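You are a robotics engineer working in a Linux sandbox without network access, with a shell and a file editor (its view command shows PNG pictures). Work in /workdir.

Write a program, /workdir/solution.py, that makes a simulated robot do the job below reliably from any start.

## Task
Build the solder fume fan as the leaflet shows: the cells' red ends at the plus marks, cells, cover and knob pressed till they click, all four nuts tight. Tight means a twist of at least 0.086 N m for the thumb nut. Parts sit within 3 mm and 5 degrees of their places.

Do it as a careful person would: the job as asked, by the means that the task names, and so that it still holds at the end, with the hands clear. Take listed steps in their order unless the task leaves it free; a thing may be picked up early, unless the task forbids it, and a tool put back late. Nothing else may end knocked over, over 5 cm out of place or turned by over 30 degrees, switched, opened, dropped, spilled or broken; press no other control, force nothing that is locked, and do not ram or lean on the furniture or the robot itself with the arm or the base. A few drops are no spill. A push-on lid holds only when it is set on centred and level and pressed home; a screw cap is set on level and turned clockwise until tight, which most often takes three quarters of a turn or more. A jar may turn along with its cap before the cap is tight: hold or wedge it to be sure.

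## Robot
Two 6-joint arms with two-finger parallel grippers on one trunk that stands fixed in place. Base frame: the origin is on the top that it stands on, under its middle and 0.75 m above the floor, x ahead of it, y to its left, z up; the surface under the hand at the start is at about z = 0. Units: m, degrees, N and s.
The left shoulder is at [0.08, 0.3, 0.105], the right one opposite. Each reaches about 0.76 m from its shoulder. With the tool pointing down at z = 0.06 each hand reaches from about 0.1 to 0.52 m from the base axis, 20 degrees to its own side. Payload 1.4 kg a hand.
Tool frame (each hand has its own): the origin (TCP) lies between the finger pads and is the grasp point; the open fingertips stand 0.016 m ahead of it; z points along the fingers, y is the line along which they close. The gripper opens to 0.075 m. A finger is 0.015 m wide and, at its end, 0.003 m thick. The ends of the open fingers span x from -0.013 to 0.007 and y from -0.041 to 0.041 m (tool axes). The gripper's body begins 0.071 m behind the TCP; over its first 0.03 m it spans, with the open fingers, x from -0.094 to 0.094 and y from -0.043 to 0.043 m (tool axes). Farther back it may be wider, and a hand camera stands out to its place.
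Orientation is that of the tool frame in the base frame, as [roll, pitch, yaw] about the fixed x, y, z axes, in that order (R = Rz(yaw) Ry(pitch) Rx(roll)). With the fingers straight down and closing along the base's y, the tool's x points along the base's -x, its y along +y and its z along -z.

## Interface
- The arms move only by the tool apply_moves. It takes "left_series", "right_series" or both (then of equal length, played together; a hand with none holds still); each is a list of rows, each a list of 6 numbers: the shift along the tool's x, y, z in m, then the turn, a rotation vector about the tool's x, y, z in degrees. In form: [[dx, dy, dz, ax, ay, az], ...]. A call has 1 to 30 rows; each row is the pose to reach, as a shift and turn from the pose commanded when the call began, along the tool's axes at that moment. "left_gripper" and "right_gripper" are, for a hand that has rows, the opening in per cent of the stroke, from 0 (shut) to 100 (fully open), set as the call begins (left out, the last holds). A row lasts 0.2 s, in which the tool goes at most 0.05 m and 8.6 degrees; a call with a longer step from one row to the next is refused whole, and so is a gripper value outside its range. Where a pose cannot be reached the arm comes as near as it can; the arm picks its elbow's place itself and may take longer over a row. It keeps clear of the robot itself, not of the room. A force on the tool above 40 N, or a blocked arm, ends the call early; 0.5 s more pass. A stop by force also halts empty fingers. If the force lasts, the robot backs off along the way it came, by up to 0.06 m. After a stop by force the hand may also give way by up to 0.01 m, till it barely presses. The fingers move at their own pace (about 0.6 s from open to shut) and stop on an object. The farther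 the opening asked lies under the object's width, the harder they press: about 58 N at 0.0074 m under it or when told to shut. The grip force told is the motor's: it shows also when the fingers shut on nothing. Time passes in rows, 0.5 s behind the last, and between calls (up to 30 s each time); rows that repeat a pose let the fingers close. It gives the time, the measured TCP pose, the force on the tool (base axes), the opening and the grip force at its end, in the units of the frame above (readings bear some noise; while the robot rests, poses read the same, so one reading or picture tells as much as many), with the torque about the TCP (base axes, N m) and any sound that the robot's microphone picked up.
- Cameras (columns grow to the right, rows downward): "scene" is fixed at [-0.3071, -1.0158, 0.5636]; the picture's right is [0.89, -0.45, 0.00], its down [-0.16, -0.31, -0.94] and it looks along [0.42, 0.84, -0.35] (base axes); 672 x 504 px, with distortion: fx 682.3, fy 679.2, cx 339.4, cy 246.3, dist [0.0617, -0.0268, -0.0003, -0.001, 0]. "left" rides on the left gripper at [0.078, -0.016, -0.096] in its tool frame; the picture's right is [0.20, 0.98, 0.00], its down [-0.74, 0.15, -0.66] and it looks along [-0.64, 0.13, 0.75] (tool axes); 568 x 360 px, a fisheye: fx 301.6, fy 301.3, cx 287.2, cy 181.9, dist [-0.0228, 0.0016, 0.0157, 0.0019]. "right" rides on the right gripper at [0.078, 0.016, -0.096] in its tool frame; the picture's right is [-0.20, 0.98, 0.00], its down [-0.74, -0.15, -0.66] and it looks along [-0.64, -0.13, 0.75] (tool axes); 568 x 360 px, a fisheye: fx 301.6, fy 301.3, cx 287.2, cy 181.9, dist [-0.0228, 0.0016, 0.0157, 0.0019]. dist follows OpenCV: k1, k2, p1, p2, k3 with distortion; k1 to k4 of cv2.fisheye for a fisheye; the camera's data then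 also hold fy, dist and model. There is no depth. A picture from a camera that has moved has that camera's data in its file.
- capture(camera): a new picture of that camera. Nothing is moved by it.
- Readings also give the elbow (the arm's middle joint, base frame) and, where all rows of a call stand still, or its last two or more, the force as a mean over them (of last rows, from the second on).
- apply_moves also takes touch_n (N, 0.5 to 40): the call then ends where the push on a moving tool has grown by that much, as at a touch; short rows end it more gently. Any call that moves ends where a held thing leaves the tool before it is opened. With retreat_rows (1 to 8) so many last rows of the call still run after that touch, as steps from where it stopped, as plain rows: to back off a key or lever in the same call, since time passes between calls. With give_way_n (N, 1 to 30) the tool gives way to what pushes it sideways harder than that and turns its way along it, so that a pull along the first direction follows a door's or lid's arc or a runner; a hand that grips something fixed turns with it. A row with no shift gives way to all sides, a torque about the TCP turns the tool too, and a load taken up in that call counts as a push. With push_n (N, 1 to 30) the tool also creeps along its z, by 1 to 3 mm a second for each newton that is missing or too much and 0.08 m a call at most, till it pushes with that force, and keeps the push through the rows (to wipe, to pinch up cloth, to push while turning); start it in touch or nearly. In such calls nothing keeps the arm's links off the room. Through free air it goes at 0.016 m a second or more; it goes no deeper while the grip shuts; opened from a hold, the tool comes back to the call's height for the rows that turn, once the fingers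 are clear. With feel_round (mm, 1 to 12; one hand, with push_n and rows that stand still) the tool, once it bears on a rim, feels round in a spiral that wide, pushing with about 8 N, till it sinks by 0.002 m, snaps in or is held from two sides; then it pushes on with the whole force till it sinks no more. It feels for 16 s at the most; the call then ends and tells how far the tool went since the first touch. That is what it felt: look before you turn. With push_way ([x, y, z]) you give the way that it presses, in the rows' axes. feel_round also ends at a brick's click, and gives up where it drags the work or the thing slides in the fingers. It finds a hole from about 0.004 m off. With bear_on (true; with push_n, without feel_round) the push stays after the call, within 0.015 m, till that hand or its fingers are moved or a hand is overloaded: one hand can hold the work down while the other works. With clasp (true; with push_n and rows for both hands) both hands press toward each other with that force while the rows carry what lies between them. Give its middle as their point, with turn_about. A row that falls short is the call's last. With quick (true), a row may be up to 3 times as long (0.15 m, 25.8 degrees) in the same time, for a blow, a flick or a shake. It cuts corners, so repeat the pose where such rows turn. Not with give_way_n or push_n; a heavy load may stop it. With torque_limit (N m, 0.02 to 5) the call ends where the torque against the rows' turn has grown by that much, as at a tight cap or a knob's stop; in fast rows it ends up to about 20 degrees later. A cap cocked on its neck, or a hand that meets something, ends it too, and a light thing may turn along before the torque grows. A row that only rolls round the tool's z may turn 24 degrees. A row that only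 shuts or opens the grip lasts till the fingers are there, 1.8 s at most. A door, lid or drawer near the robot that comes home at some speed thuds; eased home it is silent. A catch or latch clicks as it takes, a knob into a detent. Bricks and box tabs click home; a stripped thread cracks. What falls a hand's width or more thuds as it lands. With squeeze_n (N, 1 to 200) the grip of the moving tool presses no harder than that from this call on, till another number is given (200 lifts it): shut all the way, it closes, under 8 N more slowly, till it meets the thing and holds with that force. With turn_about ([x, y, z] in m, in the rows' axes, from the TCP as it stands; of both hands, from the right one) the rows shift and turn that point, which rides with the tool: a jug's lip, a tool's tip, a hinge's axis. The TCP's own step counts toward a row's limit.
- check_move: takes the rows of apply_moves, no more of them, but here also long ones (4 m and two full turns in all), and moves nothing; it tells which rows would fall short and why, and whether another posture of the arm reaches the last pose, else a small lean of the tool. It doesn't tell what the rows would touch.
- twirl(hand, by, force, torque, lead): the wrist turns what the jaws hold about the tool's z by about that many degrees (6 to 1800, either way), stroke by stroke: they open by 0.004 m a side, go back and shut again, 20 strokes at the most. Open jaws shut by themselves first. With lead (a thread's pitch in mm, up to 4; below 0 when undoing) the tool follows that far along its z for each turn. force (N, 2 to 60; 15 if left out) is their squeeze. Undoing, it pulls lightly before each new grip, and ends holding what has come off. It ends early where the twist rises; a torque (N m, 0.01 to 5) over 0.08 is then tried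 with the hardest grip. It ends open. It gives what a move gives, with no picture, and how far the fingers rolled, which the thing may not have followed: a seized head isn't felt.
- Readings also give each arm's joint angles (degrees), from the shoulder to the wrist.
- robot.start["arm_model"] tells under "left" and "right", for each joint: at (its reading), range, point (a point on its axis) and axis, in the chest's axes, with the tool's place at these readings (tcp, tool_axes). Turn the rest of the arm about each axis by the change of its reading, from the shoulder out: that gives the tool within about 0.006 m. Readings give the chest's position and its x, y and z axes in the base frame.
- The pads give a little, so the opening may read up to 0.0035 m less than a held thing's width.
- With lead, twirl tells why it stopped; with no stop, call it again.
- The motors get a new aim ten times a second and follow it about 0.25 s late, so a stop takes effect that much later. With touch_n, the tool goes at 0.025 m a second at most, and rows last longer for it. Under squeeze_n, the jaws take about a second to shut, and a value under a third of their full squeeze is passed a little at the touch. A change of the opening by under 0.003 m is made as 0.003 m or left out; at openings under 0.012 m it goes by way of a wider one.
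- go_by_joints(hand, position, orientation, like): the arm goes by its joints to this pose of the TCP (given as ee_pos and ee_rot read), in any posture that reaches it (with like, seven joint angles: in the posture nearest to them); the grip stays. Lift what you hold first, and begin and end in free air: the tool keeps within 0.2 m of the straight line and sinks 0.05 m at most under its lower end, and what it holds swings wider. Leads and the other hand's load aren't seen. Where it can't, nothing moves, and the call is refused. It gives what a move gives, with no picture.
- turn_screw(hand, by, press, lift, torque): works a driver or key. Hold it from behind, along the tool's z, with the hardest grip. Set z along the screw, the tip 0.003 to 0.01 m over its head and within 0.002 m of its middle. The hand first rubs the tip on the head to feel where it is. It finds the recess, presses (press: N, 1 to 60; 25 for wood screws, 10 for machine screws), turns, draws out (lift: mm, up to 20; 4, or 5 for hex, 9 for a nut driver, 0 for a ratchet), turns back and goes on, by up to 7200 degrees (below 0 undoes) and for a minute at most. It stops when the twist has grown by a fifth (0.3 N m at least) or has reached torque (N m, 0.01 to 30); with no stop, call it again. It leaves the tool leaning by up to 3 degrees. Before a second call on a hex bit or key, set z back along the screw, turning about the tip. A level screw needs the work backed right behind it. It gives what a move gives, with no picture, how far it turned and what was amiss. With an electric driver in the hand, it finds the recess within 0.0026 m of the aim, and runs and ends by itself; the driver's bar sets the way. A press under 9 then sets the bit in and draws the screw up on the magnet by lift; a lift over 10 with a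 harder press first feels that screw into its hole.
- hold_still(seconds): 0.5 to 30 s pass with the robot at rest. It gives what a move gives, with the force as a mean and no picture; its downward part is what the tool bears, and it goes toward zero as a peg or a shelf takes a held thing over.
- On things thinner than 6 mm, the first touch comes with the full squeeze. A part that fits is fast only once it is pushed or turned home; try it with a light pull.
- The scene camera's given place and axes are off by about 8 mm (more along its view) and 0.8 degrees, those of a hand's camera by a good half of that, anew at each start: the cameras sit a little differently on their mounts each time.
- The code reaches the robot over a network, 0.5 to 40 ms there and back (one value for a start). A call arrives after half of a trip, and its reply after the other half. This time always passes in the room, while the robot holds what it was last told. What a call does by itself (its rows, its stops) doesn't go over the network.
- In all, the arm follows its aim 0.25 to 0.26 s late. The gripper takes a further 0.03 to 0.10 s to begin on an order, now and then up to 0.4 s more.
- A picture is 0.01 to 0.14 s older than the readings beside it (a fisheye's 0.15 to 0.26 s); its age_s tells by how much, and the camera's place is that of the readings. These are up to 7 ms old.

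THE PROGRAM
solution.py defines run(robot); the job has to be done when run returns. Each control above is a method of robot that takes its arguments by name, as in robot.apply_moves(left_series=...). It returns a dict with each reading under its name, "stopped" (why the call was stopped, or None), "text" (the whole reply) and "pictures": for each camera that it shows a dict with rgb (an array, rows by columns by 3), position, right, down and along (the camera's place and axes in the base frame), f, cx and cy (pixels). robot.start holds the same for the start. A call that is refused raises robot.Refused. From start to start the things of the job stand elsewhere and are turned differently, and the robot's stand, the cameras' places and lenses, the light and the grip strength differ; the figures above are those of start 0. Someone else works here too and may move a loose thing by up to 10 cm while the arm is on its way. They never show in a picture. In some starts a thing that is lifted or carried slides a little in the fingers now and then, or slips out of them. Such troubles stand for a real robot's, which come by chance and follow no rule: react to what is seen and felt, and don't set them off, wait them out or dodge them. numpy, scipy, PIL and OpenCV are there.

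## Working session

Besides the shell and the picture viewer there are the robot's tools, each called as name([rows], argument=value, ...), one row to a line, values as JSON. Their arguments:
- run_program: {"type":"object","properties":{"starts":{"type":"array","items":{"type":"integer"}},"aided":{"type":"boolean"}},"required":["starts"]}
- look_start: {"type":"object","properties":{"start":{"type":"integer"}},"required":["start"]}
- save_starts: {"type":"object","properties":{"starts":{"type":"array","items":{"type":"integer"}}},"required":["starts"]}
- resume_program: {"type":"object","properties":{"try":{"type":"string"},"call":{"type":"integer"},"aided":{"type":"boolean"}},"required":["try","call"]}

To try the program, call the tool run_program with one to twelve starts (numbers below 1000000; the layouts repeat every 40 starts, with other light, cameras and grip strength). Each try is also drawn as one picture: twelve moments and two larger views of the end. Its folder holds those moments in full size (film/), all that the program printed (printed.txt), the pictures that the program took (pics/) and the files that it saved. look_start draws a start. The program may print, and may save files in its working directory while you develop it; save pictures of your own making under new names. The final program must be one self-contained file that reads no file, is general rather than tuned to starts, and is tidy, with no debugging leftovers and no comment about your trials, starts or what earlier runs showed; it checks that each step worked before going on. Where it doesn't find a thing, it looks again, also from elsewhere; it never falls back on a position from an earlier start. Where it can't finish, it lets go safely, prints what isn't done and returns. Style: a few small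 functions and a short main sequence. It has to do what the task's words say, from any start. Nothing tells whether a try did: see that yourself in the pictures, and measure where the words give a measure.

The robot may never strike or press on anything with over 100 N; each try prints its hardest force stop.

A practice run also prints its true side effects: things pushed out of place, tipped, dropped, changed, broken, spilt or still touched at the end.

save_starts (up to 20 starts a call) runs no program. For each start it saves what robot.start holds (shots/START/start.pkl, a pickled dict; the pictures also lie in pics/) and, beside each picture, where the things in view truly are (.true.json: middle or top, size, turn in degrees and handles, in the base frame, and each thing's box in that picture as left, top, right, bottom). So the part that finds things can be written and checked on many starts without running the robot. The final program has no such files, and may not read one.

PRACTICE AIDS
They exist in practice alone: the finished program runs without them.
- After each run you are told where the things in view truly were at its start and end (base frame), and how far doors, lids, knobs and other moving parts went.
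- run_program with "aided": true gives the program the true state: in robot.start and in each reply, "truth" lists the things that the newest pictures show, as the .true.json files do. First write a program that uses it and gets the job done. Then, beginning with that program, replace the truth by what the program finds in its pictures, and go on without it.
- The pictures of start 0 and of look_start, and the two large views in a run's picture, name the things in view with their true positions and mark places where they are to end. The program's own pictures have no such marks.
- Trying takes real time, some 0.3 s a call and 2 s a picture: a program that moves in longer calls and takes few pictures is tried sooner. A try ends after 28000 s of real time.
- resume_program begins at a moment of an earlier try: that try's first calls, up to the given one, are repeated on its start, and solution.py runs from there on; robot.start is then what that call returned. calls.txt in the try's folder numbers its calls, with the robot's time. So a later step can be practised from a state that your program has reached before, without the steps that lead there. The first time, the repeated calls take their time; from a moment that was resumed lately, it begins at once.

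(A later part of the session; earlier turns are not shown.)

```bash
cd /workdir && ls && ls src dev && wc -l src/*.py && cat src/a_geom.py src/b_shapes.py
```

```text
dev
pics
runs
shots
solution.py
src
start0
tmp
dev:
__pycache__
arm0.py
ba.py
ba2.py
cam0.py
cover.py
fing.py
fit0.py
harness.py
kin.py
load.py
mont.py
nt.sh
reg.py
sn.py
t.py
t_band.py
t_bare.py
t_col.py
t_dbg.py
t_dry.py
t_est.py
t_find.py
t_hard.py
t_k.py
t_pil.py
t_plan.py
t_probe.py
t_stock.py
t_trunk.py
xp.py
zoom.py

src:
a_geom.py
b_shapes.py
c_view.py
d_belief.py
e_arm.py
f_find.py
g_bench.py
h_plan.py
i_job.py
  140 src/a_geom.py
  143 src/b_shapes.py
  130 src/c_view.py
  203 src/d_belief.py
  109 src/e_arm.py
   86 src/f_find.py
  206 src/g_bench.py
   96 src/h_plan.py
  332 src/i_job.py
 1445 total
"""Builds the solder fume fan with two soft arms and their hand cameras.

The readings of the arms are degrees off, so each picture is matched with shape
models of the fingers and the parts. One Kalman filter keeps the errors of both
arms and the places of all parts, and every move is made in true coordinates.
Lengths are in metres and angles in degrees; the shape models are in millimetres.
"""
import copy
import functools
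import itertools

import cv2
import numpy as np
from scipy.linalg import block_diag
from scipy.spatial import ConvexHull
from scipy.spatial.transform import Rotation

MM = 1e-3
UP = np.array([0.0, 0.0, 1.0])


class Setback(Exception):
    """A step did not work; it may be tried again."""


# ---------------------------------------------------------------- poses

def turn(axis, degrees):
    """Rotation about the x, y or z axis (0, 1, 2)."""
    c, s = np.cos(np.radians(degrees)), np.sin(np.radians(degrees))
    i, j = (axis + 1) % 3, (axis + 2) % 3
    R = np.eye(3)
    R[i, i], R[i, j], R[j, i], R[j, j] = c, -s, s, c
    return R


def pose(place=(0, 0, 0), R=np.eye(3)):
    T = np.eye(4)
    T[:3, :3], T[:3, 3] = R, place
    return T


def flat_pose(place, yaw=0.0):
    return pose(place, turn(2, yaw))


def yaw_of(T):
    return np.degrees(np.arctan2(T[1, 0], T[0, 0]))


def tilt_of(T):
    return np.degrees(np.arccos(np.clip(T[2, 2], -1, 1)))


def inverse(T):
    return pose(-T[:3, 3] @ T[:3, :3], T[:3, :3].T)


def act(T, points):
    return points @ T[:3, :3].T + T[:3, 3]


def nudged(T, twist):
    """T shifted by twist[:3] and turned about its own origin by twist[3:] (radians)."""
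    return pose(T[:3, 3] + twist[:3], cv2.Rodrigues(np.array(twist[3:], float))[0] @ T[:3, :3])


def twist_between(A, B):
    """The twist that nudges A to B."""
    return np.r_[B[:3, 3] - A[:3, 3], Rotation.from_matrix(B[:3, :3] @ A[:3, :3].T).as_rotvec()]


def raised(T, height):
    return pose(T[:3, 3] + height * UP, T[:3, :3])


def spread(*sigmas):
    """Variances of a twist from its deviations: three in mm, three in degrees."""
    return np.r_[np.array(sigmas[:3]) * MM, np.radians(sigmas[3:])] ** 2


def pointing_down(place, heading, lean=0.0):
    """Tool pose whose camera looks toward the heading; the fingers lean that way too."""
    return pose(place, turn(2, heading) @ turn(1, 180 - lean))


# ---------------------------------------------------------------- arm geometry
# Both arms use the same six angles here: pan, shoulder, elbow, wrist, side tilt, roll.

LOWEST = np.array([-140, -88, 2, -88, -88, -118.0])
HIGHEST = np.array([140, 118, 175, 88, 88, 118.0])
UPPER_ARM, FOREARM, WRIST = 0.264, np.array([0.245, 0, 0.06]), 0.074
WRIST_TO_TCP = np.array([0.044, 0, 0.1663])
FLIP = np.diag([-1.0, 1.0, -1.0])


def arm_chain(q):
    """Places and axes of the joints, and the tool pose, from the top of the arm's pillar."""
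    R = turn(2, q[0])
    places, axes = [np.zeros(3), R[:, 0] * 0.02], [UP, R[:, 1]]
    for angle, link in ((q[1], UPPER_ARM * UP), (q[2] - 90, FOREARM), (q[3] - 90, -WRIST * UP)):
        R = R @ turn(1, angle)
        places.append(places[-1] + R @ link)
        axes.append(R[:, 1])
    axes[-1] = R[:, 0]
    R = R @ turn(0, q[4]) @ turn(2, q[5]) @ FLIP
    return np.array(places + places[-1:]), np.array(axes + [-R[:, 2]]), pose(places[-1] + R @ WRIST_TO_TCP, R)


def arm_angles(T):
    """Joint angles for a tool pose, seen from the top of the pillar; nan if it is too far."""
    w = T[:3, 3] - T[:3, :3] @ WRIST_TO_TCP
    pan = np.degrees(np.arctan2(w[1], w[0]))
    M = turn(2, -pan) @ T[:3, :3]
    lean = np.arctan2(M[0, 2], -M[2, 2])
    r, h = np.hypot(w[0], w[1]) - 0.02 - WRIST * np.sin(lean), w[2] + WRIST * np.cos(lean)
    a, b, d = UPPER_ARM, np.linalg.norm(FOREARM), np.hypot(r, h)
    if not abs(a - b) < d < a + b:
        return np.full(6, np.nan)
    shoulder = np.degrees(np.arctan2(r, h) - np.arccos((a * a + d * d - b * b) / (2 * a * d)))
    elbow = 180 + np.degrees(np.arctan2(FOREARM[2], FOREARM[0]) - np.arccos((a * a + b * b - d * d) / (2 * a * b)))
    M = turn(1, np.degrees(lean)) @ M
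    side = np.degrees(np.arcsin(np.clip(M[1, 2], -1, 1)))
    return np.array([pan, shoulder, elbow, 180 - np.degrees(lean) - shoulder - elbow, side,
                     yaw_of(turn(0, -side) @ M @ FLIP)])


def joint_room(q):
    """Degrees left to the nearest joint stop."""
    return np.nan_to_num(np.minimum(q - LOWEST, HIGHEST - q).min(), nan=-99)


def gravity_torques(q):
    places, axes, tool = arm_chain(q)
    centres = np.r_[(places[1:4] + places[2:5]) / 2, [places[4], places[4] + 0.07 * tool[:3, 2]]]
    weights = 9.81 * np.array([1.2, 0.9, 0.45, 0.4, 0.7])
    levers = np.array([weights[j - 1:] @ (centres[j - 1:] - places[j]) for j in range(1, 5)])
    return levers[:, 0] * axes[1:5, 1] - levers[:, 1] * axes[1:5, 0]


# ---------------------------------------------------------------- shapes

COLOURS = {  # logarithms, against the table top: brightness, red over green, yellow over blue
    'table': (0, 0, 0), 'slab': (-.55, -.06, -.15), 'slot': (-1.1, -.03, -.1), 'steel': (-.55, 0, 0),
    'black': (-1.35, 0, 0), 'finger': (-1.5, 0, 0), 'white': (.17, 0, 0), 'hole': (-2, np.nan, np.nan),
    'red': (-.68, .85, .5), 'green': (-.55, -.62, .08), 'teal': (-.6, -.74, -.41), 'blue': (-.68, -.42, -.74),
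    'orange': (-.48, .64, .92), 'pocket': (-1, .55, .7), 'brass': (-.45, .22, .85), 'glint': (.3, .02, .2),
    'yellow': (-.22, .19, 1.15)}
BOLD, PLAIN, FINE, VAGUE = 99, 5, 2, 0  # from how many mm away a piece's edges are sought


class Solid:
    """A convex piece of a model: its planes, and sample points along its edges."""

    def __init__(self, corners, colour, reach=BOLD):
        corners = np.asarray(corners, float)
        hull = ConvexHull(corners)
        planes, face = np.unique(hull.equations.round(5) + 0.0, axis=0, return_inverse=True)
        self.colour, self.reach = colour, reach
        self.normals, self.offsets = planes[:, :3], -planes[:, 3] * MM
        self.centre = (corners.min(0) + corners.max(0)) / 2 * MM
        self.radius = np.linalg.norm(corners * MM - self.centre, axis=1).max()
        self.painted = np.ptp(corners, axis=0).min() < 0.5
        samples = []
        for i, k in itertools.product(range(len(hull.simplices)), range(3)):
            f, g = face[i], face[hull.neighbors[i, k]]
            a, b = corners[np.delete(hull.simplices[i], k)] * MM
            length = np.linalg.norm(b - a)
            if f < g and length > 0.3 * MM:
                n = int(np.ceil(length / (3 * MM)))
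                samples += [[*(a + (b - a) * (u + 0.5) / n), *((b - a) / n), f, g] for u in range(n)]
        samples = np.array(samples)
        self.points, self.steps, self.faces = samples[:, :3], samples[:, 3:6], samples[:, 6:].astype(int)
        self.crease = (self.normals[self.faces].prod(1).sum(1) < 0.55) & (not self.painted)

    def outline(self, eye):
        """Which samples lie on edges that show from there."""
        facing = (self.normals @ eye > self.offsets)[self.faces]
        return (facing[:, 0] != facing[:, 1]) | (facing.all(1) & self.crease)

    def hit(self, eye, rays):
        """Distance along each ray (inf for a miss) and the face that it meets."""
        slope = rays @ self.normals.T + 1e-12
        t = (self.offsets - self.normals @ eye) / slope
        entry = np.where(slope < 0, t, -1.0)
        near = entry.max(1)
        return np.where((near > 0) & (near <= np.where(slope > 0, t, 9).min(1)), near, np.inf), entry.argmax(1)

    def distance(self, points):
        return (points @ self.normals.T - self.offsets).max(1)


def block(width, depth, low, high, colour, at=(0, 0), corner=0.0, reach=BOLD):
    arc = np.radians(np.arange(0, 91, 22.5))
    ring = [(at[0] + sx * (width / 2 - corner + corner * np.cos(a)), at[1] + sy * (depth / 2 - corner + corner * np.sin(a)))
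            for sx in (-1, 1) for sy in (-1, 1) for a in arc]
    return Solid([(*p, z) for p in set(ring) for z in (low, high)], colour, reach)


def lathe(profile, colour, at=(0, 0), lying=False, reach=BOLD):
    """A round piece from (diameter, height) pairs; a lying one has its axis along x."""
    n = 24 if profile[0][0] > 5 else 12
    angles = np.arange(n) * 2 * np.pi / n
    scale = 0.5 * (1 + 3.3 / n ** 2)
    corners = np.array([(at[0] + d * scale * np.cos(a), at[1] + d * scale * np.sin(a), z) for d, z in profile for a in angles])
    return Solid(corners[:, [2, 0, 1]] if lying else corners, colour, reach)


def spot(diameter, height, colour, at=(0, 0), reach=FINE):
    return lathe([(diameter, height), (diameter, height + 0.02)], colour, at, reach=reach)


def patch(width, depth, height, colour, at=(0, 0), corner=0.0, reach=BOLD):
    return block(width, depth, height, height + 0.02, colour, at, corner, reach)


SLAB_TOP, FLOOR_TOP, ROD_TOP, SHAFT_TOP = 16.0, 18.0, 73.0, 27.6
STACK, HOLDER, SHAFT = np.array([42.0, 8.0]), np.array([-40.2, 8.0]), np.array([4.0, -34.0])
HOLES = np.array([(25, 25), (-25, 25), (-25, -25), (25, -25)], float)
BAYS = np.array([(0, 15.2), (0, -15.2)])


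def base_solids():
    solids = [block(162, 92, 0, SLAB_TOP - 0.3, 'slab', corner=7),
              block(70.7, 53, SLAB_TOP, FLOOR_TOP, 'black', HOLDER, reach=VAGUE),
              lathe([(9.6, SLAB_TOP), (9.6, 18)], 'steel', SHAFT, reach=VAGUE),
              lathe([(5, 18), (5, SHAFT_TOP)], 'steel', SHAFT, reach=VAGUE)]
    solids += [patch(37.8, 3, SLAB_TOP, 'slot', STACK + (0, 6 * k), 1.4, FINE) for k in range(-3, 4)]
    solids += [lathe([(3.6, SLAB_TOP), (3.6, ROD_TOP - 1.2), (2, ROD_TOP)], 'steel', STACK + h) for h in HOLES]
    solids += [block(1.2, 53, FLOOR_TOP, 31.4, 'black', HOLDER + (x, 0)) for x in (-34.6, 34.6)]
    for bay in HOLDER + BAYS:
        solids += [patch(12.9, 12.9, FLOOR_TOP + 0.05, 'red', bay + (24.1, 0)),
                   patch(8, 3.7, FLOOR_TOP + 0.05, 'white', bay + (-24, 3.2))]
        solids += [block(7, 1.2, FLOOR_TOP, 29, 'black', bay + (x, y), reach=VAGUE) for x in (-23, 23) for y in (-10, 10)]
    return solids


def trunk_solids():
    """The robot's own foot and pole, and the pillars of its arms."""
    ring = [(18 * np.cos(a), 18 * np.sin(a), 0) for a in np.arange(12) * np.pi / 6]
    return [lathe([(100, 0), (100, 45)], 'steel'), lathe([(80, 45), (70, 75), (50, 105)], 'black', reach=VAGUE),
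            Solid(np.r_[np.add(ring, (5, 0, 100)), np.add(ring, (-75, 0, 320))], 'black', VAGUE),
            *(lathe([(66, 0), (66, 170)], 'black', (60, y), reach=VAGUE) for y in (-300, 300))]


def corner_holes(height):
    return [spot(4.2, height + 0.05, 'hole', h, PLAIN) for h in HOLES]


SOLIDS = {
    'base': base_solids(),
    'trunk': trunk_solids(),
    'cell': [lathe([(18, -32.5), (18, 20.5)], 'green', lying=True), lathe([(18, 20.5), (18, 32.5)], 'red', lying=True)],
    'cover': [block(76, 58, 0, 24, 'teal', corner=3)],
    'knob': [lathe([(16.5, 0), (16.5, 15)], 'yellow')],
    'spacer': [lathe([(12.8, 0.4), (12.8, 8.6)], 'blue'), spot(4.2, 9, 'hole')],
    'fan': [block(60, 60, 0, 25, 'black', corner=3), spot(19.3, 25.05, 'white', reach=BOLD)] + corner_holes(25),
    'frame': [block(60, 9.75, 0, 12, 'orange', (0, y), 3) for y in (-25.1, 25.1)] + corner_holes(12)
    + [block(9.75, 54, 0, 12, 'orange', (x, 0)) for x in (-25.1, 25.1)] + [block(41, 41, 0, 2, 'pocket', reach=VAGUE)],
    'filter': [block(39, 39, 0.4, 9, 'black', corner=1.5)],
    'guard': [block(60, 60, 0, 5, 'white', corner=3)] + corner_holes(5)
    + [spot(d, 5.05 + k * 0.03, ('slot', 'white')[k % 2]) for k, d in enumerate((45, 40.4, 35.6, 31, 26.2, 21.6, 16.8, 12.2))]
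    + [patch(46, 2.4, 5.35, 'white', reach=VAGUE), patch(2.4, 46, 5.35, 'white', reach=VAGUE)],
    'nut': [lathe([(16.9, 3.2), (16.9, 11.6)], 'brass'), lathe([(12.5, 0), (12.5, 3.2)], 'brass', reach=VAGUE),
            spot(3.8, 12, 'hole')]}


FINGER_TIP = 16.0
FINGER_RINGS = [  # corners of a finger's cross sections, from its tip up
    [(6.5, -0.35, 14.7), (6.5, 2.9, 14.7), (-6, 0, 14.9), (-6, 3.2, 14.9)],
    [(6.4, 0.86, -9.8), (5.9, 7.42, -9.8), (-26.7, 0.45, -9.6), (-26.7, 6, -9.6)],
    [(6.3, 2.34, -39.7), (6.3, 19.23, -39.7), (-55.4, 2.87, -39.4), (-55.4, 16, -39.4)],
    [(8, 2.4, -51), (8, 26, -51), (-95, 3, -51), (-95, 26, -51)],
    [(8, 2.4, -72), (8, 28, -72), (-95, 3, -72), (-95, 28, -72)]]
FINGERS = {side: [Solid(np.array(FINGER_RINGS[k] + FINGER_RINGS[k + 1]) * (1, side, 1), 'finger', BOLD if k < 2 else VAGUE) for k in range(4)]
           for side in (1, -1)}
PALM = block(102, 90, -110, -60, 'finger', (-43, 0), reach=VAGUE)


def hand_pieces(T, gap):
    return [(solid, T @ pose((0, side * gap / 2, 0))) for side in FINGERS for solid in FINGERS[side]] + [(PALM, T)]
```

```bash
cd /workdir && cat src/e_arm.py src/h_plan.py
```

```text
# ---------------------------------------------------------------- moving an arm

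TRAVEL_HEIGHT = 0.135
ROW_SHIFT, ROW_TURN = 0.035, 7.5


def read_pose(reply, side):
    return pose(reply[side + '_ee_pos'], Rotation.from_euler('xyz', reply[side + '_ee_rot'], degrees=True).as_matrix())


def eased_steps(length):
    """Shares of a way that is so many full rows long, with a soft start and end."""
    n = int(np.ceil(length + 2 * min(1, length + 0.01)))
    speed = np.minimum(np.minimum(np.arange(n) + 1, n - np.arange(n)), 3)
    shares = np.cumsum(speed) / speed.sum()
    return shares if speed.max() / speed.sum() * length <= 1.05 else eased_steps(length + 0.5)


def rows_apart(A, B, shift=ROW_SHIFT):
    twist = twist_between(A, B)
    return max(np.linalg.norm(twist[:3]) / shift, np.degrees(np.linalg.norm(twist[3:])) / ROW_TURN)


class Arm:
    """Moves a hand to true poses."""

    def __init__(self, robot, side, belief):
        self.robot, self.side, self.sign = robot, side, 1 if side == 'left' else -1
        self.pillar = pose((0.06, 0.3 * self.sign, 0.105))
        mount = Rotation.from_euler('xyz', (-41.04, 0, 90 - 11.7 * self.sign), degrees=True).as_matrix()
        self.tool = Tool(belief, self.pillar[:3, 3], pose((0.0782, -0.0163 * self.sign, -0.0958), mount))
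        self.sounds, self.parked = '', False
        self.take_readings(robot.start)
        self.aim = self.tool.q

    def take_readings(self, reply):
        q = arm_angles(inverse(self.pillar) @ read_pose(reply, self.side))
        self.tool.arrive(q, np.clip(self.tool.play + (q[0] - self.tool.q[0]) / 0.12, -1, 1), reply[self.side + '_finger_gap'])
        self.squeeze = reply[self.side + '_grasp_force']
        self.sounds += str(reply.get('heard') or '')

    def send(self, aims, gap=None, **options):
        """Plays one set of joint aims a row. Tells whether a torque limit ended it."""
        self.parked = False
        if gap is not None:
            options[self.side + '_gripper'] = float(np.clip(gap / 0.075 * 100, 0, 100))
        for first in range(0, len(aims), 30):
            start, rows, rolled = inverse(arm_chain(self.aim)[-1]), [], np.zeros(3)
            for aim in aims[first:first + 30]:
                twist = twist_between(np.eye(4), start @ arm_chain(aim)[-1])
                if twist[3:] @ rolled < -2:
                    twist[3:] *= 1 - 2 * np.pi / np.linalg.norm(twist[3:])
                rolled = twist[3:]
                rows.append([*map(float, twist[:3]), *map(float, np.degrees(rolled))])
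            try:
                reply = self.robot.apply_moves(**{self.side + '_series': rows}, **options)
            except self.robot.Refused as refusal:
                raise Setback(f'a move was refused ({refusal})') from None
            self.take_readings(reply)
            ended = reply['stopped'] or next((key for key in reply if 'reach' in key), None)
            self.aim = self.tool.q if ended else aim
            if ended and 'torque_limit' in options and 'torque' in ended:
                return True
            if ended:
                raise Setback(f'the {self.side} hand was stopped ({ended})')
        return False

    def eased(self, T):
        """T, or the nearest pose that the arm reaches by leaning the hand outward and sinking."""
        out = np.degrees(np.arctan2(*(T - self.pillar)[1::-1, 3]))
        for k in range(40):
            E = pose(T[:3, 3] - max(k - 12, 0) * 3 * MM * UP, turn(2, out) @ turn(1, -2 * min(k, 12)) @ turn(2, -out) @ T[:3, :3])
            if joint_room(self.tool.angles_for(E)) > 1.5:
                return E
        raise Setback('a pose is out of reach')

    def glide(self, *poses, shift=ROW_SHIFT, rest=2, **options):
        """Goes along straight lines through some poses."""
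        path, start = [], self.tool.pose_at(self.aim)
        for T in poses:
            twist = twist_between(start, T)
            path += [self.tool.angles_for(nudged(start, twist * share)) for share in eased_steps(rows_apart(start, T, shift))]
            start = T
        if np.isnan(path).any():
            raise Setback('a pose is out of reach')
        self.send(list(np.clip(path + path[-1:] * rest, LOWEST + 0.3, HIGHEST - 0.3)), **options)

    def swing(self, stations, **options):
        """Goes through joint space, by way of some sets of readings."""
        fine = joint_path([self.aim] + list(stations))
        poses = [arm_chain(q)[-1] for q in fine]
        way = np.cumsum([0] + [rows_apart(A, B) + 1e-6 for A, B in zip(poses, poses[1:])])
        path = list(np.array([np.interp(eased_steps(way[-1]) * way[-1], way, column) for column in fine.T]).T)
        self.send(path + path[-1:] * 2, **options)

    def aloft(self, T):
        return self.eased(raised(T, max(TRAVEL_HEIGHT - T[2, 3], 0)))

    def grip(self, gap, rows=4):
        self.send([self.aim] * rows, gap)

    def view(self):
        return View(self.robot.capture(camera=self.side)['pictures'][self.side], self.tool)


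def joint_path(corners):
    return np.concatenate([corners[:1]] + [np.linspace(a, b, 12)[1:] for a, b in zip(corners, corners[1:])])


# ---------------------------------------------------------------- choosing grips

GRIPS = {  # width, height of the fingertips over the part's origin, step between headings, opening to each side
    'cell': (18, -4, 180, 4), 'cover': (58, 11, 180, 7), 'knob': (16.5, 4, 15, 6), 'spacer': (12.8, 2, 15, 6),
    'fan': (60, 12, 90, 7), 'frame': (60, 3.5, 90, 7), 'filter': (39, 3.5, 90, 6), 'guard': (60, 0, 90, 7),
    'nut': (16.9, 3.5, 15, 6)}
BODY = [block(98, 88, -101, -62, 'finger', (-44, 0)), block(58, 58, -190, -101, 'finger', (-44, 0)),
        block(36, 70, -118, -74, 'finger', (78, 0)), block(80, 44, -124, -90, 'finger', (22, 0))]


def open_gap(kind):
    return (GRIPS[kind][0] + 2 * GRIPS[kind][3]) * MM


def grip_pose(kind, heading, lean):
    """A tool pose in a part's frame."""
    return pointing_down((0, 0, (GRIPS[kind][1] + 0.08 * lean) * MM), heading, lean) @ pose(-FINGER_TIP * MM * UP)


def symmetric_turns(kind):
    return [flat_pose((0, 0, 0), yaw) for yaw in range(0, 360, SYMMETRY[kind] or GRIPS[kind][2])]


@functools.cache
def hand_points(gap):
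    """Points on the edges of the hand, in the tool frame, and its pieces."""
    pieces = hand_pieces(np.eye(4), gap)[:-1] + [(solid, np.eye(4)) for solid in BODY]
    return np.concatenate([act(T, solid.points[::1 if solid.centre[2] > -0.01 else 4]) for solid, T in pieces]), pieces


class Obstacles:
    """Things that the hand has to keep clear of, as far as they rise over a floor."""

    def __init__(self, things, floor=0.0):
        self.pieces = [(solid, inverse(T), act(T, solid.points[::1 + len(solid.points) // 150]), act(T, solid.centre),
                        4 * MM * (thing.kind == 'trunk')) for thing in things for solid, T in thing.pieces()
                       if not solid.painted and act(T, solid.points)[:, 2].max() > floor]

    def clearances(self, T, gap):
        """The distances from the hand to the pieces near it."""
        points, own = hand_points(gap)
        points, back = act(T, points), inverse(T)

        def from_hand(places):
            return np.min([solid.distance(act(back, places) - place[:3, 3]) for solid, place in own], 0)

        away = from_hand(np.array([piece[3] for piece in self.pieces]))
        return np.array([1.0] + [min(solid.distance(act(into, points)).min(), from_hand(theirs).min()) - margin
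                                 for (solid, into, theirs, _, margin), far in zip(self.pieces, away) if far < solid.radius + 0.015])


class Planner:
    """Rates hand poses by the room that the joints and the things around leave them."""

    def __init__(self, bench, moved, floor=0.0):
        self.bench, self.kind = bench, moved.kind
        self.obstacles = Obstacles([thing for thing in bench.known() if thing is not moved], floor)

    def cost(self, arm, T, gap, rise):
        """What speaks against a hand pose that is reached from straight above."""
        angles = [arm.tool.angles_for(E) for E in (T, raised(T, rise))]
        room = min(map(joint_room, angles))
        if room < 1.5:
            return np.inf
        points = act(T, hand_points(gap)[0])
        cells = np.clip((points[:, :2] - FIELD[0]) / MAP_CELL, 0, np.subtract(self.bench.clutter.shape, 1)).astype(int)
        lowness = np.exp(-points[:, 2] / 0.02)
        to_leaflet = (0.5 + 0.55 * points[:, 2] - points[:, 0]).min()
        return (4 / room + (angles[0][5] / 120) ** 2 + np.exp(-to_leaflet / 0.02)
                + 6 * np.exp(-self.obstacles.clearances(T, gap) / (2.5 * MM)).sum()
                + 6 * lowness @ self.bench.clutter[tuple(cells.T)] / (lowness.sum() + 5)
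                + sum(4 * np.exp(-rows_apart(T, B, 0.005) ** 2 / 8) for B in self.bench.blocked))

    def ratings(self, place, gap, rise):
        """For each arm and each kind of grip on a part at this place: the least cost, and that grip."""
        rated = {}
        for arm, lean, heading in itertools.product(self.bench.arms, (0, 10, 20, 30), range(0, 360, GRIPS[self.kind][2])):
            G, key = grip_pose(self.kind, heading, lean), (arm, lean, heading % (SYMMETRY[self.kind] or 1))
            cost = self.cost(arm, place @ G, gap, rise) + (lean / 21) ** 2
            if key not in rated or cost < rated[key][0]:
                rated[key] = cost, G
        return rated

    def spots(self, thing, count=3):
        """Places on the table with room for a part."""
        bench, grid = self.bench, field_grid(MAP_CELL, LEVELS.get(thing.kind, (0,))[-1] * MM)
        taken = bench.clutter | bench.footprints([other for other in bench.known() if other is not thing], 0)
        room = cv2.distanceTransform(1 - taken.astype(np.uint8), cv2.DIST_L2, 3) * MAP_CELL
        score = np.minimum(room - max(solid.radius for solid in SOLIDS[thing.kind]), 0.025)
        score -= 0.12 * np.hypot(grid[..., 0] - 0.26, 0.6 * grid[..., 1])
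        for _ in range(count):
            spot = grid[np.unravel_index(score.argmax(), score.shape)]
            score[np.linalg.norm(grid - spot, axis=-1) < 0.07] = -1
            yield spot
```

```bash
cd /workdir && cat src/i_job.py
```

```text
# ---------------------------------------------------------------- taking and leaving parts

class Step:
    """A kind of part, its seat on the base, and how high over the seat it first touches."""

    def __init__(self, kind, at, height, entry):
        self.kind, self.seat, self.entry = kind, pose(np.r_[at, height] * MM), entry * MM
        self.floor = (height + (entry if kind == 'filter' else 0) + 2.5) * MM  # the fingers stay over this
        self.part, self.done = None, False


SOFT_GRIPS = {'spacer': 0.0105, 'filter': 0.036}  # openings that hold these without squashing them
REGRIP_COST = 2.5
IN_HAND = spread(0.7, 0.1, 0.7, 0.1, 1.5, 0.1)


def holds(arm, kind):
    return arm.squeeze > 2 and abs(arm.tool.gap - (GRIPS[kind][0] - 1.2) * MM) < 1.6 * MM


def head_room(kind):
    """How far a hand must rise from its grip till the fingertips are over the part."""
    return max(solid.points[:, 2].max() for solid in SOLIDS[kind]) - GRIPS[kind][1] * MM + 4 * MM


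def snug_gap(kind):
    return (GRIPS[kind][0] + 5) * MM


def require(bench, arm, doubts):
    """Looks at some things. One that doesn't show is a setback, and has to be found again unless it is held."""
    for thing in bench.sight(arm, doubts):
        thing.known = thing.parent is arm.tool
        raise Setback(f'the {thing.kind} is not where it should be')


def seat_ratings(bench, thing, step):
    return Planner(bench, thing, step.floor).ratings(bench.base.T @ step.seat, snug_gap(step.kind), step.entry + 8 * MM)


def choose_grip(bench, parts, step):
    """The part, arm and grip that serve a step best, and the least cost that any grip has at the seat."""
    seats = seat_ratings(bench, parts[0], step)
    ideal = min(cost for cost, _ in seats.values())
    options = [(cost + min(seats[key][0], ideal + REGRIP_COST + 0.5), thing, key[0], G) for thing in parts
               for key, (cost, G) in Planner(bench, thing).ratings(thing.T, open_gap(step.kind), head_room(step.kind)).items()]
    cost, thing, arm, G = min(options, key=lambda option: option[0])
    if cost == np.inf:
        raise Setback(f'the {step.kind} or its seat is out of reach')
    return thing, arm, G, ideal


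def approach(bench, arm, thing, G):
    """Brings the open fingers down round a part, looking on the way."""
    bench.blocked.append(thing.T @ G)
    bench.bring(arm, raised(thing.T @ G, head_room(thing.kind) + 0.026), open_gap(thing.kind))
    require(bench, arm, {thing: lying(1.5, 1)})
    arm.glide(raised(thing.T @ G, head_room(thing.kind)))
    require(bench, arm, {thing: lying(0.7, 0.5)})
    trim = np.array([0, 0, -1.5 * MM, 0, 0, 0])
    for _ in range(4):
        arm.glide(nudged(thing.T @ G, trim), shift=0.01)
        require(bench, arm, {thing: lying(0.7, 0.5)})
        miss = twist_between(arm.tool.T, thing.T @ G) * (1, 1, 1, 0, 0, 1)
        if np.linalg.norm(miss * (1, 1, 0.6, 0, 0, 0.02)) < 1.2 * MM:
            return bench.blocked.pop()
        trim = np.clip(trim + 0.7 * miss, -0.008, 0.008)
    raise Setback(f'the fingers did not get down round the {thing.kind}')


def pick(bench, arm, thing, G):
    """Grips a part and lifts it a little. The fingers square and centre it as they shut."""
    approach(bench, arm, thing, G)
    arm.grip(SOFT_GRIPS.get(thing.kind, 0), rows=5)
    if not holds(arm, thing.kind):
        arm.grip(open_gap(thing.kind))
        raise Setback(f'the fingers did not get hold of the {thing.kind}')
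    H = inverse(arm.tool.T) @ thing.T
    if SYMMETRY[thing.kind]:
        k = np.abs(H[1, :3]).argmax()
        H[:3, :3] = Rotation.align_vectors([(0, 1, 0)], [H[:3, k] * np.sign(H[1, k])])[0].as_matrix() @ H[:3, :3]
    H[1, 3] = 0
    thing.put(arm.tool, H, spread(0.7, 0.25, 0.6, 0.4, 1, 0.4))
    arm.glide(arm.eased(raised(arm.tool.T, 0.03)))
    require(bench, arm, {thing: IN_HAND})


def let_go(arm, thing, parent, place, variances):
    """Opens the fingers a little and draws them straight up, clear of the rods."""
    arm.grip(snug_gap(thing.kind))
    thing.put(parent, place, variances)
    arm.glide(arm.eased(raised(arm.tool.T, max(0.095 - arm.tool.T[2, 3], 0.02))))


def put_aside(bench, arm, thing, step):
    """Sets a held part down on the bare table, turned so that a good grip for its seat can be had."""
    kind, planner, options = thing.kind, Planner(bench, thing), []
    seats = seat_ratings(bench, thing, step)
    for spot, yaw in itertools.product(planner.spots(thing), range(0, SYMMETRY[kind] or 1, 30)):
        place = flat_pose(spot, yaw)
        onward = min(cost + seats[key][0] for key, (cost, _) in planner.ratings(place, open_gap(kind), head_room(kind)).items())
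        options += [(min(onward, 50) + planner.cost(arm, place @ S @ inverse(thing.local), snug_gap(kind), 0.02), place @ S)
                    for S in symmetric_turns(kind)]
    place = min(options, key=lambda option: option[0])[1]
    bench.bring(arm, raised(place @ inverse(thing.local), 0.03))
    bench.sight(arm, {thing: IN_HAND})
    arm.glide(arm.eased(raised(place @ inverse(thing.local), -3 * MM)), shift=0.008)
    let_go(arm, thing, None, flat_pose((*thing.T[:2, 3], place[2, 3]), yaw_of(thing.T)), lying(1.5, 3))


# ---------------------------------------------------------------- fitting parts

CLICKING = ('cell', 'cover', 'knob')


class Fitting:
    """Guides a held part onto its seat."""

    def __init__(self, bench, arm, step, ideal):
        self.bench, self.arm, self.step, self.thing, self.trim = bench, arm, step, step.part, np.zeros(6)
        planner, grip = Planner(bench, self.thing, step.floor), inverse(self.thing.local)
        cost, self.seat = min(((planner.cost(arm, bench.base.T @ step.seat @ S @ grip, snug_gap(step.kind), step.entry + 8 * MM),
                                step.seat @ S) for S in symmetric_turns(step.kind)), key=lambda option: option[0])
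        if cost > ideal + REGRIP_COST:
            raise Setback(f'the {step.kind} needs another grip')
        arm.sounds = ''

    def hand(self):
        """The hand's pose with the part on its seat."""
        return self.bench.base.T @ self.seat @ inverse(self.thing.local)

    def height(self):
        return self.thing.T[2, 3] - (self.bench.base.T @ self.seat)[2, 3]

    def move(self, *heights, shift=0.005):
        self.arm.glide(*(nudged(raised(self.hand(), height), self.trim) for height in heights), shift=shift)
        if not holds(self.arm, self.step.kind):
            raise Setback(f'the {self.step.kind} has slipped')

    def enter(self):
        """Hovers over the seat, lines the part up by sight and lowers it till it has gone in."""
        bench, arm, thing, entry = self.bench, self.arm, self.thing, self.step.entry
        guided = thing.kind in ('cell', 'cover')
        bench.bring(arm, raised(self.hand(), entry + 0.02))
        require(bench, arm, {thing: IN_HAND, bench.base: lying(1, 0.5)})
        for attempt in range(10):
            self.move(entry + 8 * MM, entry + MM)
            require(bench, arm, {thing: IN_HAND / 4, bench.base: lying(0.5, 0.3)})
            miss = twist_between(arm.tool.T, self.hand()) * (1, 1, 0, 0, 0, bool(SYMMETRY[thing.kind]))
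            self.trim += 0.55 * miss
            if np.linalg.norm(miss * (1, 1, 1, 1, 1, 0.035)) < (1.3 if guided else 0.7 + 0.05 * attempt) * MM:
                self.move(entry - 7 * MM)
                if guided or self.height() < entry - (1.1 if thing.kind == 'nut' else 2.5) * MM:
                    return
        raise Setback(f'the {thing.kind} did not go in')

    def press_home(self):
        """Lowers the part onto its seat, and presses one that clicks till it does."""
        kind, entry = self.step.kind, self.step.entry
        for height in np.linspace(entry - 7 * MM, -4 * MM, int(entry / 0.025) + 2)[1:]:
            self.move(height, shift=0.006)
        while self.height() > 2.5 * MM or kind in CLICKING and 'snap' not in self.arm.sounds:
            height -= 6 * MM
            if height < (-0.055 if kind in CLICKING else -0.025):
                raise Setback(f'the {kind} did not go home')
            self.move(height)
        self.move(self.height() - 2 * MM, shift=0.008)

    def finish(self):
        """Brings the part home, lets go and looks at it. The filter drops into its pocket; a nut gets its first turn."""
        bench, thing, place = self.bench, self.thing, self.seat
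        if thing.kind == 'filter':
            self.move(6 * MM)
        elif thing.kind == 'nut':
            Wrench(bench, self.arm, self.step, flat_pose((0, 0, 0), yaw_of(bench.base.T @ place)) @ inverse(thing.local)).stroke()
            place = raised(place, self.height())
        else:
            self.press_home()
        let_go(self.arm, thing, bench.base, place, spread(0.5, 0.5, 1, 1, 1, 1))
        require(bench, self.arm, {thing: spread(0.5, 0.5, 1, 1, 1, 1), bench.base: lying(1, 0.5)})


def seated(bench, step, height=2.5 * MM):
    """Whether a step's part has been seen at its seat, or at most so high over it."""
    if not (step.part and step.part.known and step.part.parent is bench.base):
        return False
    T, period = inverse(step.seat) @ step.part.local, SYMMETRY[step.kind] or 1e-3
    tilt = np.degrees(np.arcsin(abs(T[2, 0]))) if step.kind == 'cell' else tilt_of(T)
    return (np.linalg.norm(T[:2, 3]) < 2.5 * MM and abs(T[2, 3]) < height and tilt < 4.5
            and abs((yaw_of(T) + period / 2) % period - period / 2) < 4.5)


# ---------------------------------------------------------------- tightening nuts

TIGHT = 0.13  # N m, with a margin over the 0.086 asked for


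class Wrench:
    """Turns a nut on its rod, stroke by stroke, with the whole hand going round the rod."""

    def __init__(self, bench, arm, step, G):
        self.bench, self.arm, self.step, self.G, self.angle = bench, arm, step, G, 0.0

    def hand(self, angle, press=0.0):
        rod = self.bench.base.T @ self.step.seat
        return flat_pose((*rod[:2, 3], self.step.part.T[2, 3] - press), angle) @ self.G

    def height(self):
        return self.step.part.T[2, 3] - (self.bench.base.T @ self.step.seat)[2, 3]

    def limit(self, way):
        """The angle at which a turn clockwise (-1) or back (1) runs out of room."""
        trunk = Obstacles([self.bench.trunk])
        for angle in self.angle + way * np.arange(0, 300, 5):
            T = self.hand(angle + 5 * way)
            if joint_room(self.arm.tool.angles_for(T)) < 3 or trunk.clearances(T, open_gap('nut')).min() < 5 * MM:
                break
        return angle

    def sweep(self, way, pace, press=0.0, wait=0, **options):
        """Turns as far as there is room, by pace degrees a row. Tells whether the torque limit ended it."""
        end = self.limit(way)
        angles = np.r_[[self.angle] * wait, self.angle + (end - self.angle) * eased_steps(abs(end - self.angle) / pace), end, end]
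        stopped = self.arm.send([self.arm.tool.angles_for(self.hand(angle, press)) for angle in angles], quick=True, **options)
        self.angle = (yaw_of(self.arm.tool.T @ inverse(self.G)) - end + 30) % 360 + end - 30 if stopped else end
        return stopped

    def stroke(self):
        """One turn clockwise, slower near the seat. Tells whether the nut has come tight."""
        return self.sweep(-1, 15 if self.height() > 0.4 * MM else 10, 2.5 * MM, torque_limit=TIGHT) and self.height() < 1.2 * MM


def widest_wrench(bench, step):
    """The arm, wound back round a nut, that can make the longest strokes."""
    options = []
    for arm, heading in itertools.product(bench.arms, range(0, 360, 60)):
        wrench = Wrench(bench, arm, step, raised(grip_pose('nut', heading, 0), MM))
        wrench.angle = end = wrench.limit(-1)
        wrench.angle = wrench.limit(1)
        options.append((wrench.angle - end - 25 * arm.parked, wrench))
    return max(options, key=lambda option: option[0])[1]


def tighten(bench, step):
    """Screws a nut down till it sits on the guard and resists with enough twist."""
    wrench, heights = widest_wrench(bench, step), []
    arm, drift = wrench.arm, {step.part: spread(0.3, 0.3, 0.7, 0.3, 0.3, 0), bench.base: lying(1, 1)}
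    bench.bring(arm, raised(wrench.hand(wrench.angle), 0.03), open_gap('nut'))
    require(bench, arm, drift)
    arm.glide(wrench.hand(wrench.angle), shift=0.01)
    while len(heights) < 6 or heights[-6] - heights[-1] > 0.4 * MM:
        require(bench, arm, drift)
        heights.append(wrench.height())
        arm.send([arm.tool.angles_for(wrench.hand(wrench.angle))] * 4, gap=0)
        if holds(arm, 'nut') and wrench.stroke():
            arm.grip(open_gap('nut'))
            return arm.glide(arm.eased(raised(arm.tool.T, 0.025)))
        wrench.sweep(1, 20, wait=3, gap=open_gap('nut'))
    raise Setback('a nut does not come tight')


# ---------------------------------------------------------------- the job

def leaflet():
    return ([Step('cell', HOLDER + bay, 27, 12) for bay in BAYS] + [Step('cover', HOLDER, 16, 20), Step('knob', SHAFT, 18, 9.6)]
            + [Step('spacer', STACK + hole, 16, 57) for hole in HOLES]
            + [Step('fan', STACK, 25, 48), Step('frame', STACK, 50, 23), Step('filter', STACK, 52, 10), Step('guard', STACK, 62, 11)]
            + [Step('nut', STACK + hole, 67.4, 5.6) for hole in HOLES])


def empty_hands(bench, step):
    """Puts a held part aside, or notes that it has been dropped."""
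    for arm in bench.arms:
        thing = bench.held(arm)
        if thing and holds(arm, thing.kind):
            put_aside(bench, arm, thing, step)
        elif thing:
            thing.put(None, flat_pose(thing.T[:3, 3] * (1, 1, 0)), np.zeros(6))
            thing.known = False


def mount(bench, step, parts):
    """Fetches the handiest of some parts, or the one that sits badly, and puts it on its seat."""
    step.part, arm, G, ideal = choose_grip(bench, [thing for thing in parts if thing.parent] or parts, step)
    pick(bench, arm, step.part, G)
    fitting = Fitting(bench, arm, step, ideal)
    fitting.enter()
    fitting.finish()


def try_step(bench, step, parts):
    if not bench.base.known:
        bench.find(bench.base)
    empty_hands(bench, step)
    for thing in parts:
        if not thing.known:
            bench.find(thing)
    if not seated(bench, step, 4.8 * MM if step.kind == 'nut' else 2.5 * MM):
        mount(bench, step, parts)
    if step.kind == 'nut' and seated(bench, step, 4.8 * MM):
        tighten(bench, step)
    if not seated(bench, step):
        raise Setback(f'the {step.kind} is not on its seat')


def carry_out(bench, step, steps):
    """Does a step, trying again after setbacks."""
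    step.done = False
    parts = [thing for thing in bench.things if thing.kind == step.kind and not any(s.done and s.part is thing for s in steps)]
    for _ in range(10):
        try:
            try_step(bench, step, parts)
            step.done = True
            return
        except Setback as setback:
            print(f'Setback: {setback}.')
    empty_hands(bench, step)
    raise Setback(f'the {step.kind} could not be fitted')


def run(robot):
    bench, steps = Bench(robot), leaflet()
    try:
        bench.take_stock(bench.survey())
        for step in steps + steps[-4:]:  # the nuts are tried a second time once all are on
            carry_out(bench, step, steps)
    except Setback as setback:
        print(f'Giving up: {setback}.')
    for arm in bench.arms:
        bench.park(arm)
    undone = [step.kind for step in steps if not step.done]
    print('Not done: ' + ', '.join(undone) + '.' if undone else 'The fume fan is built.')
```

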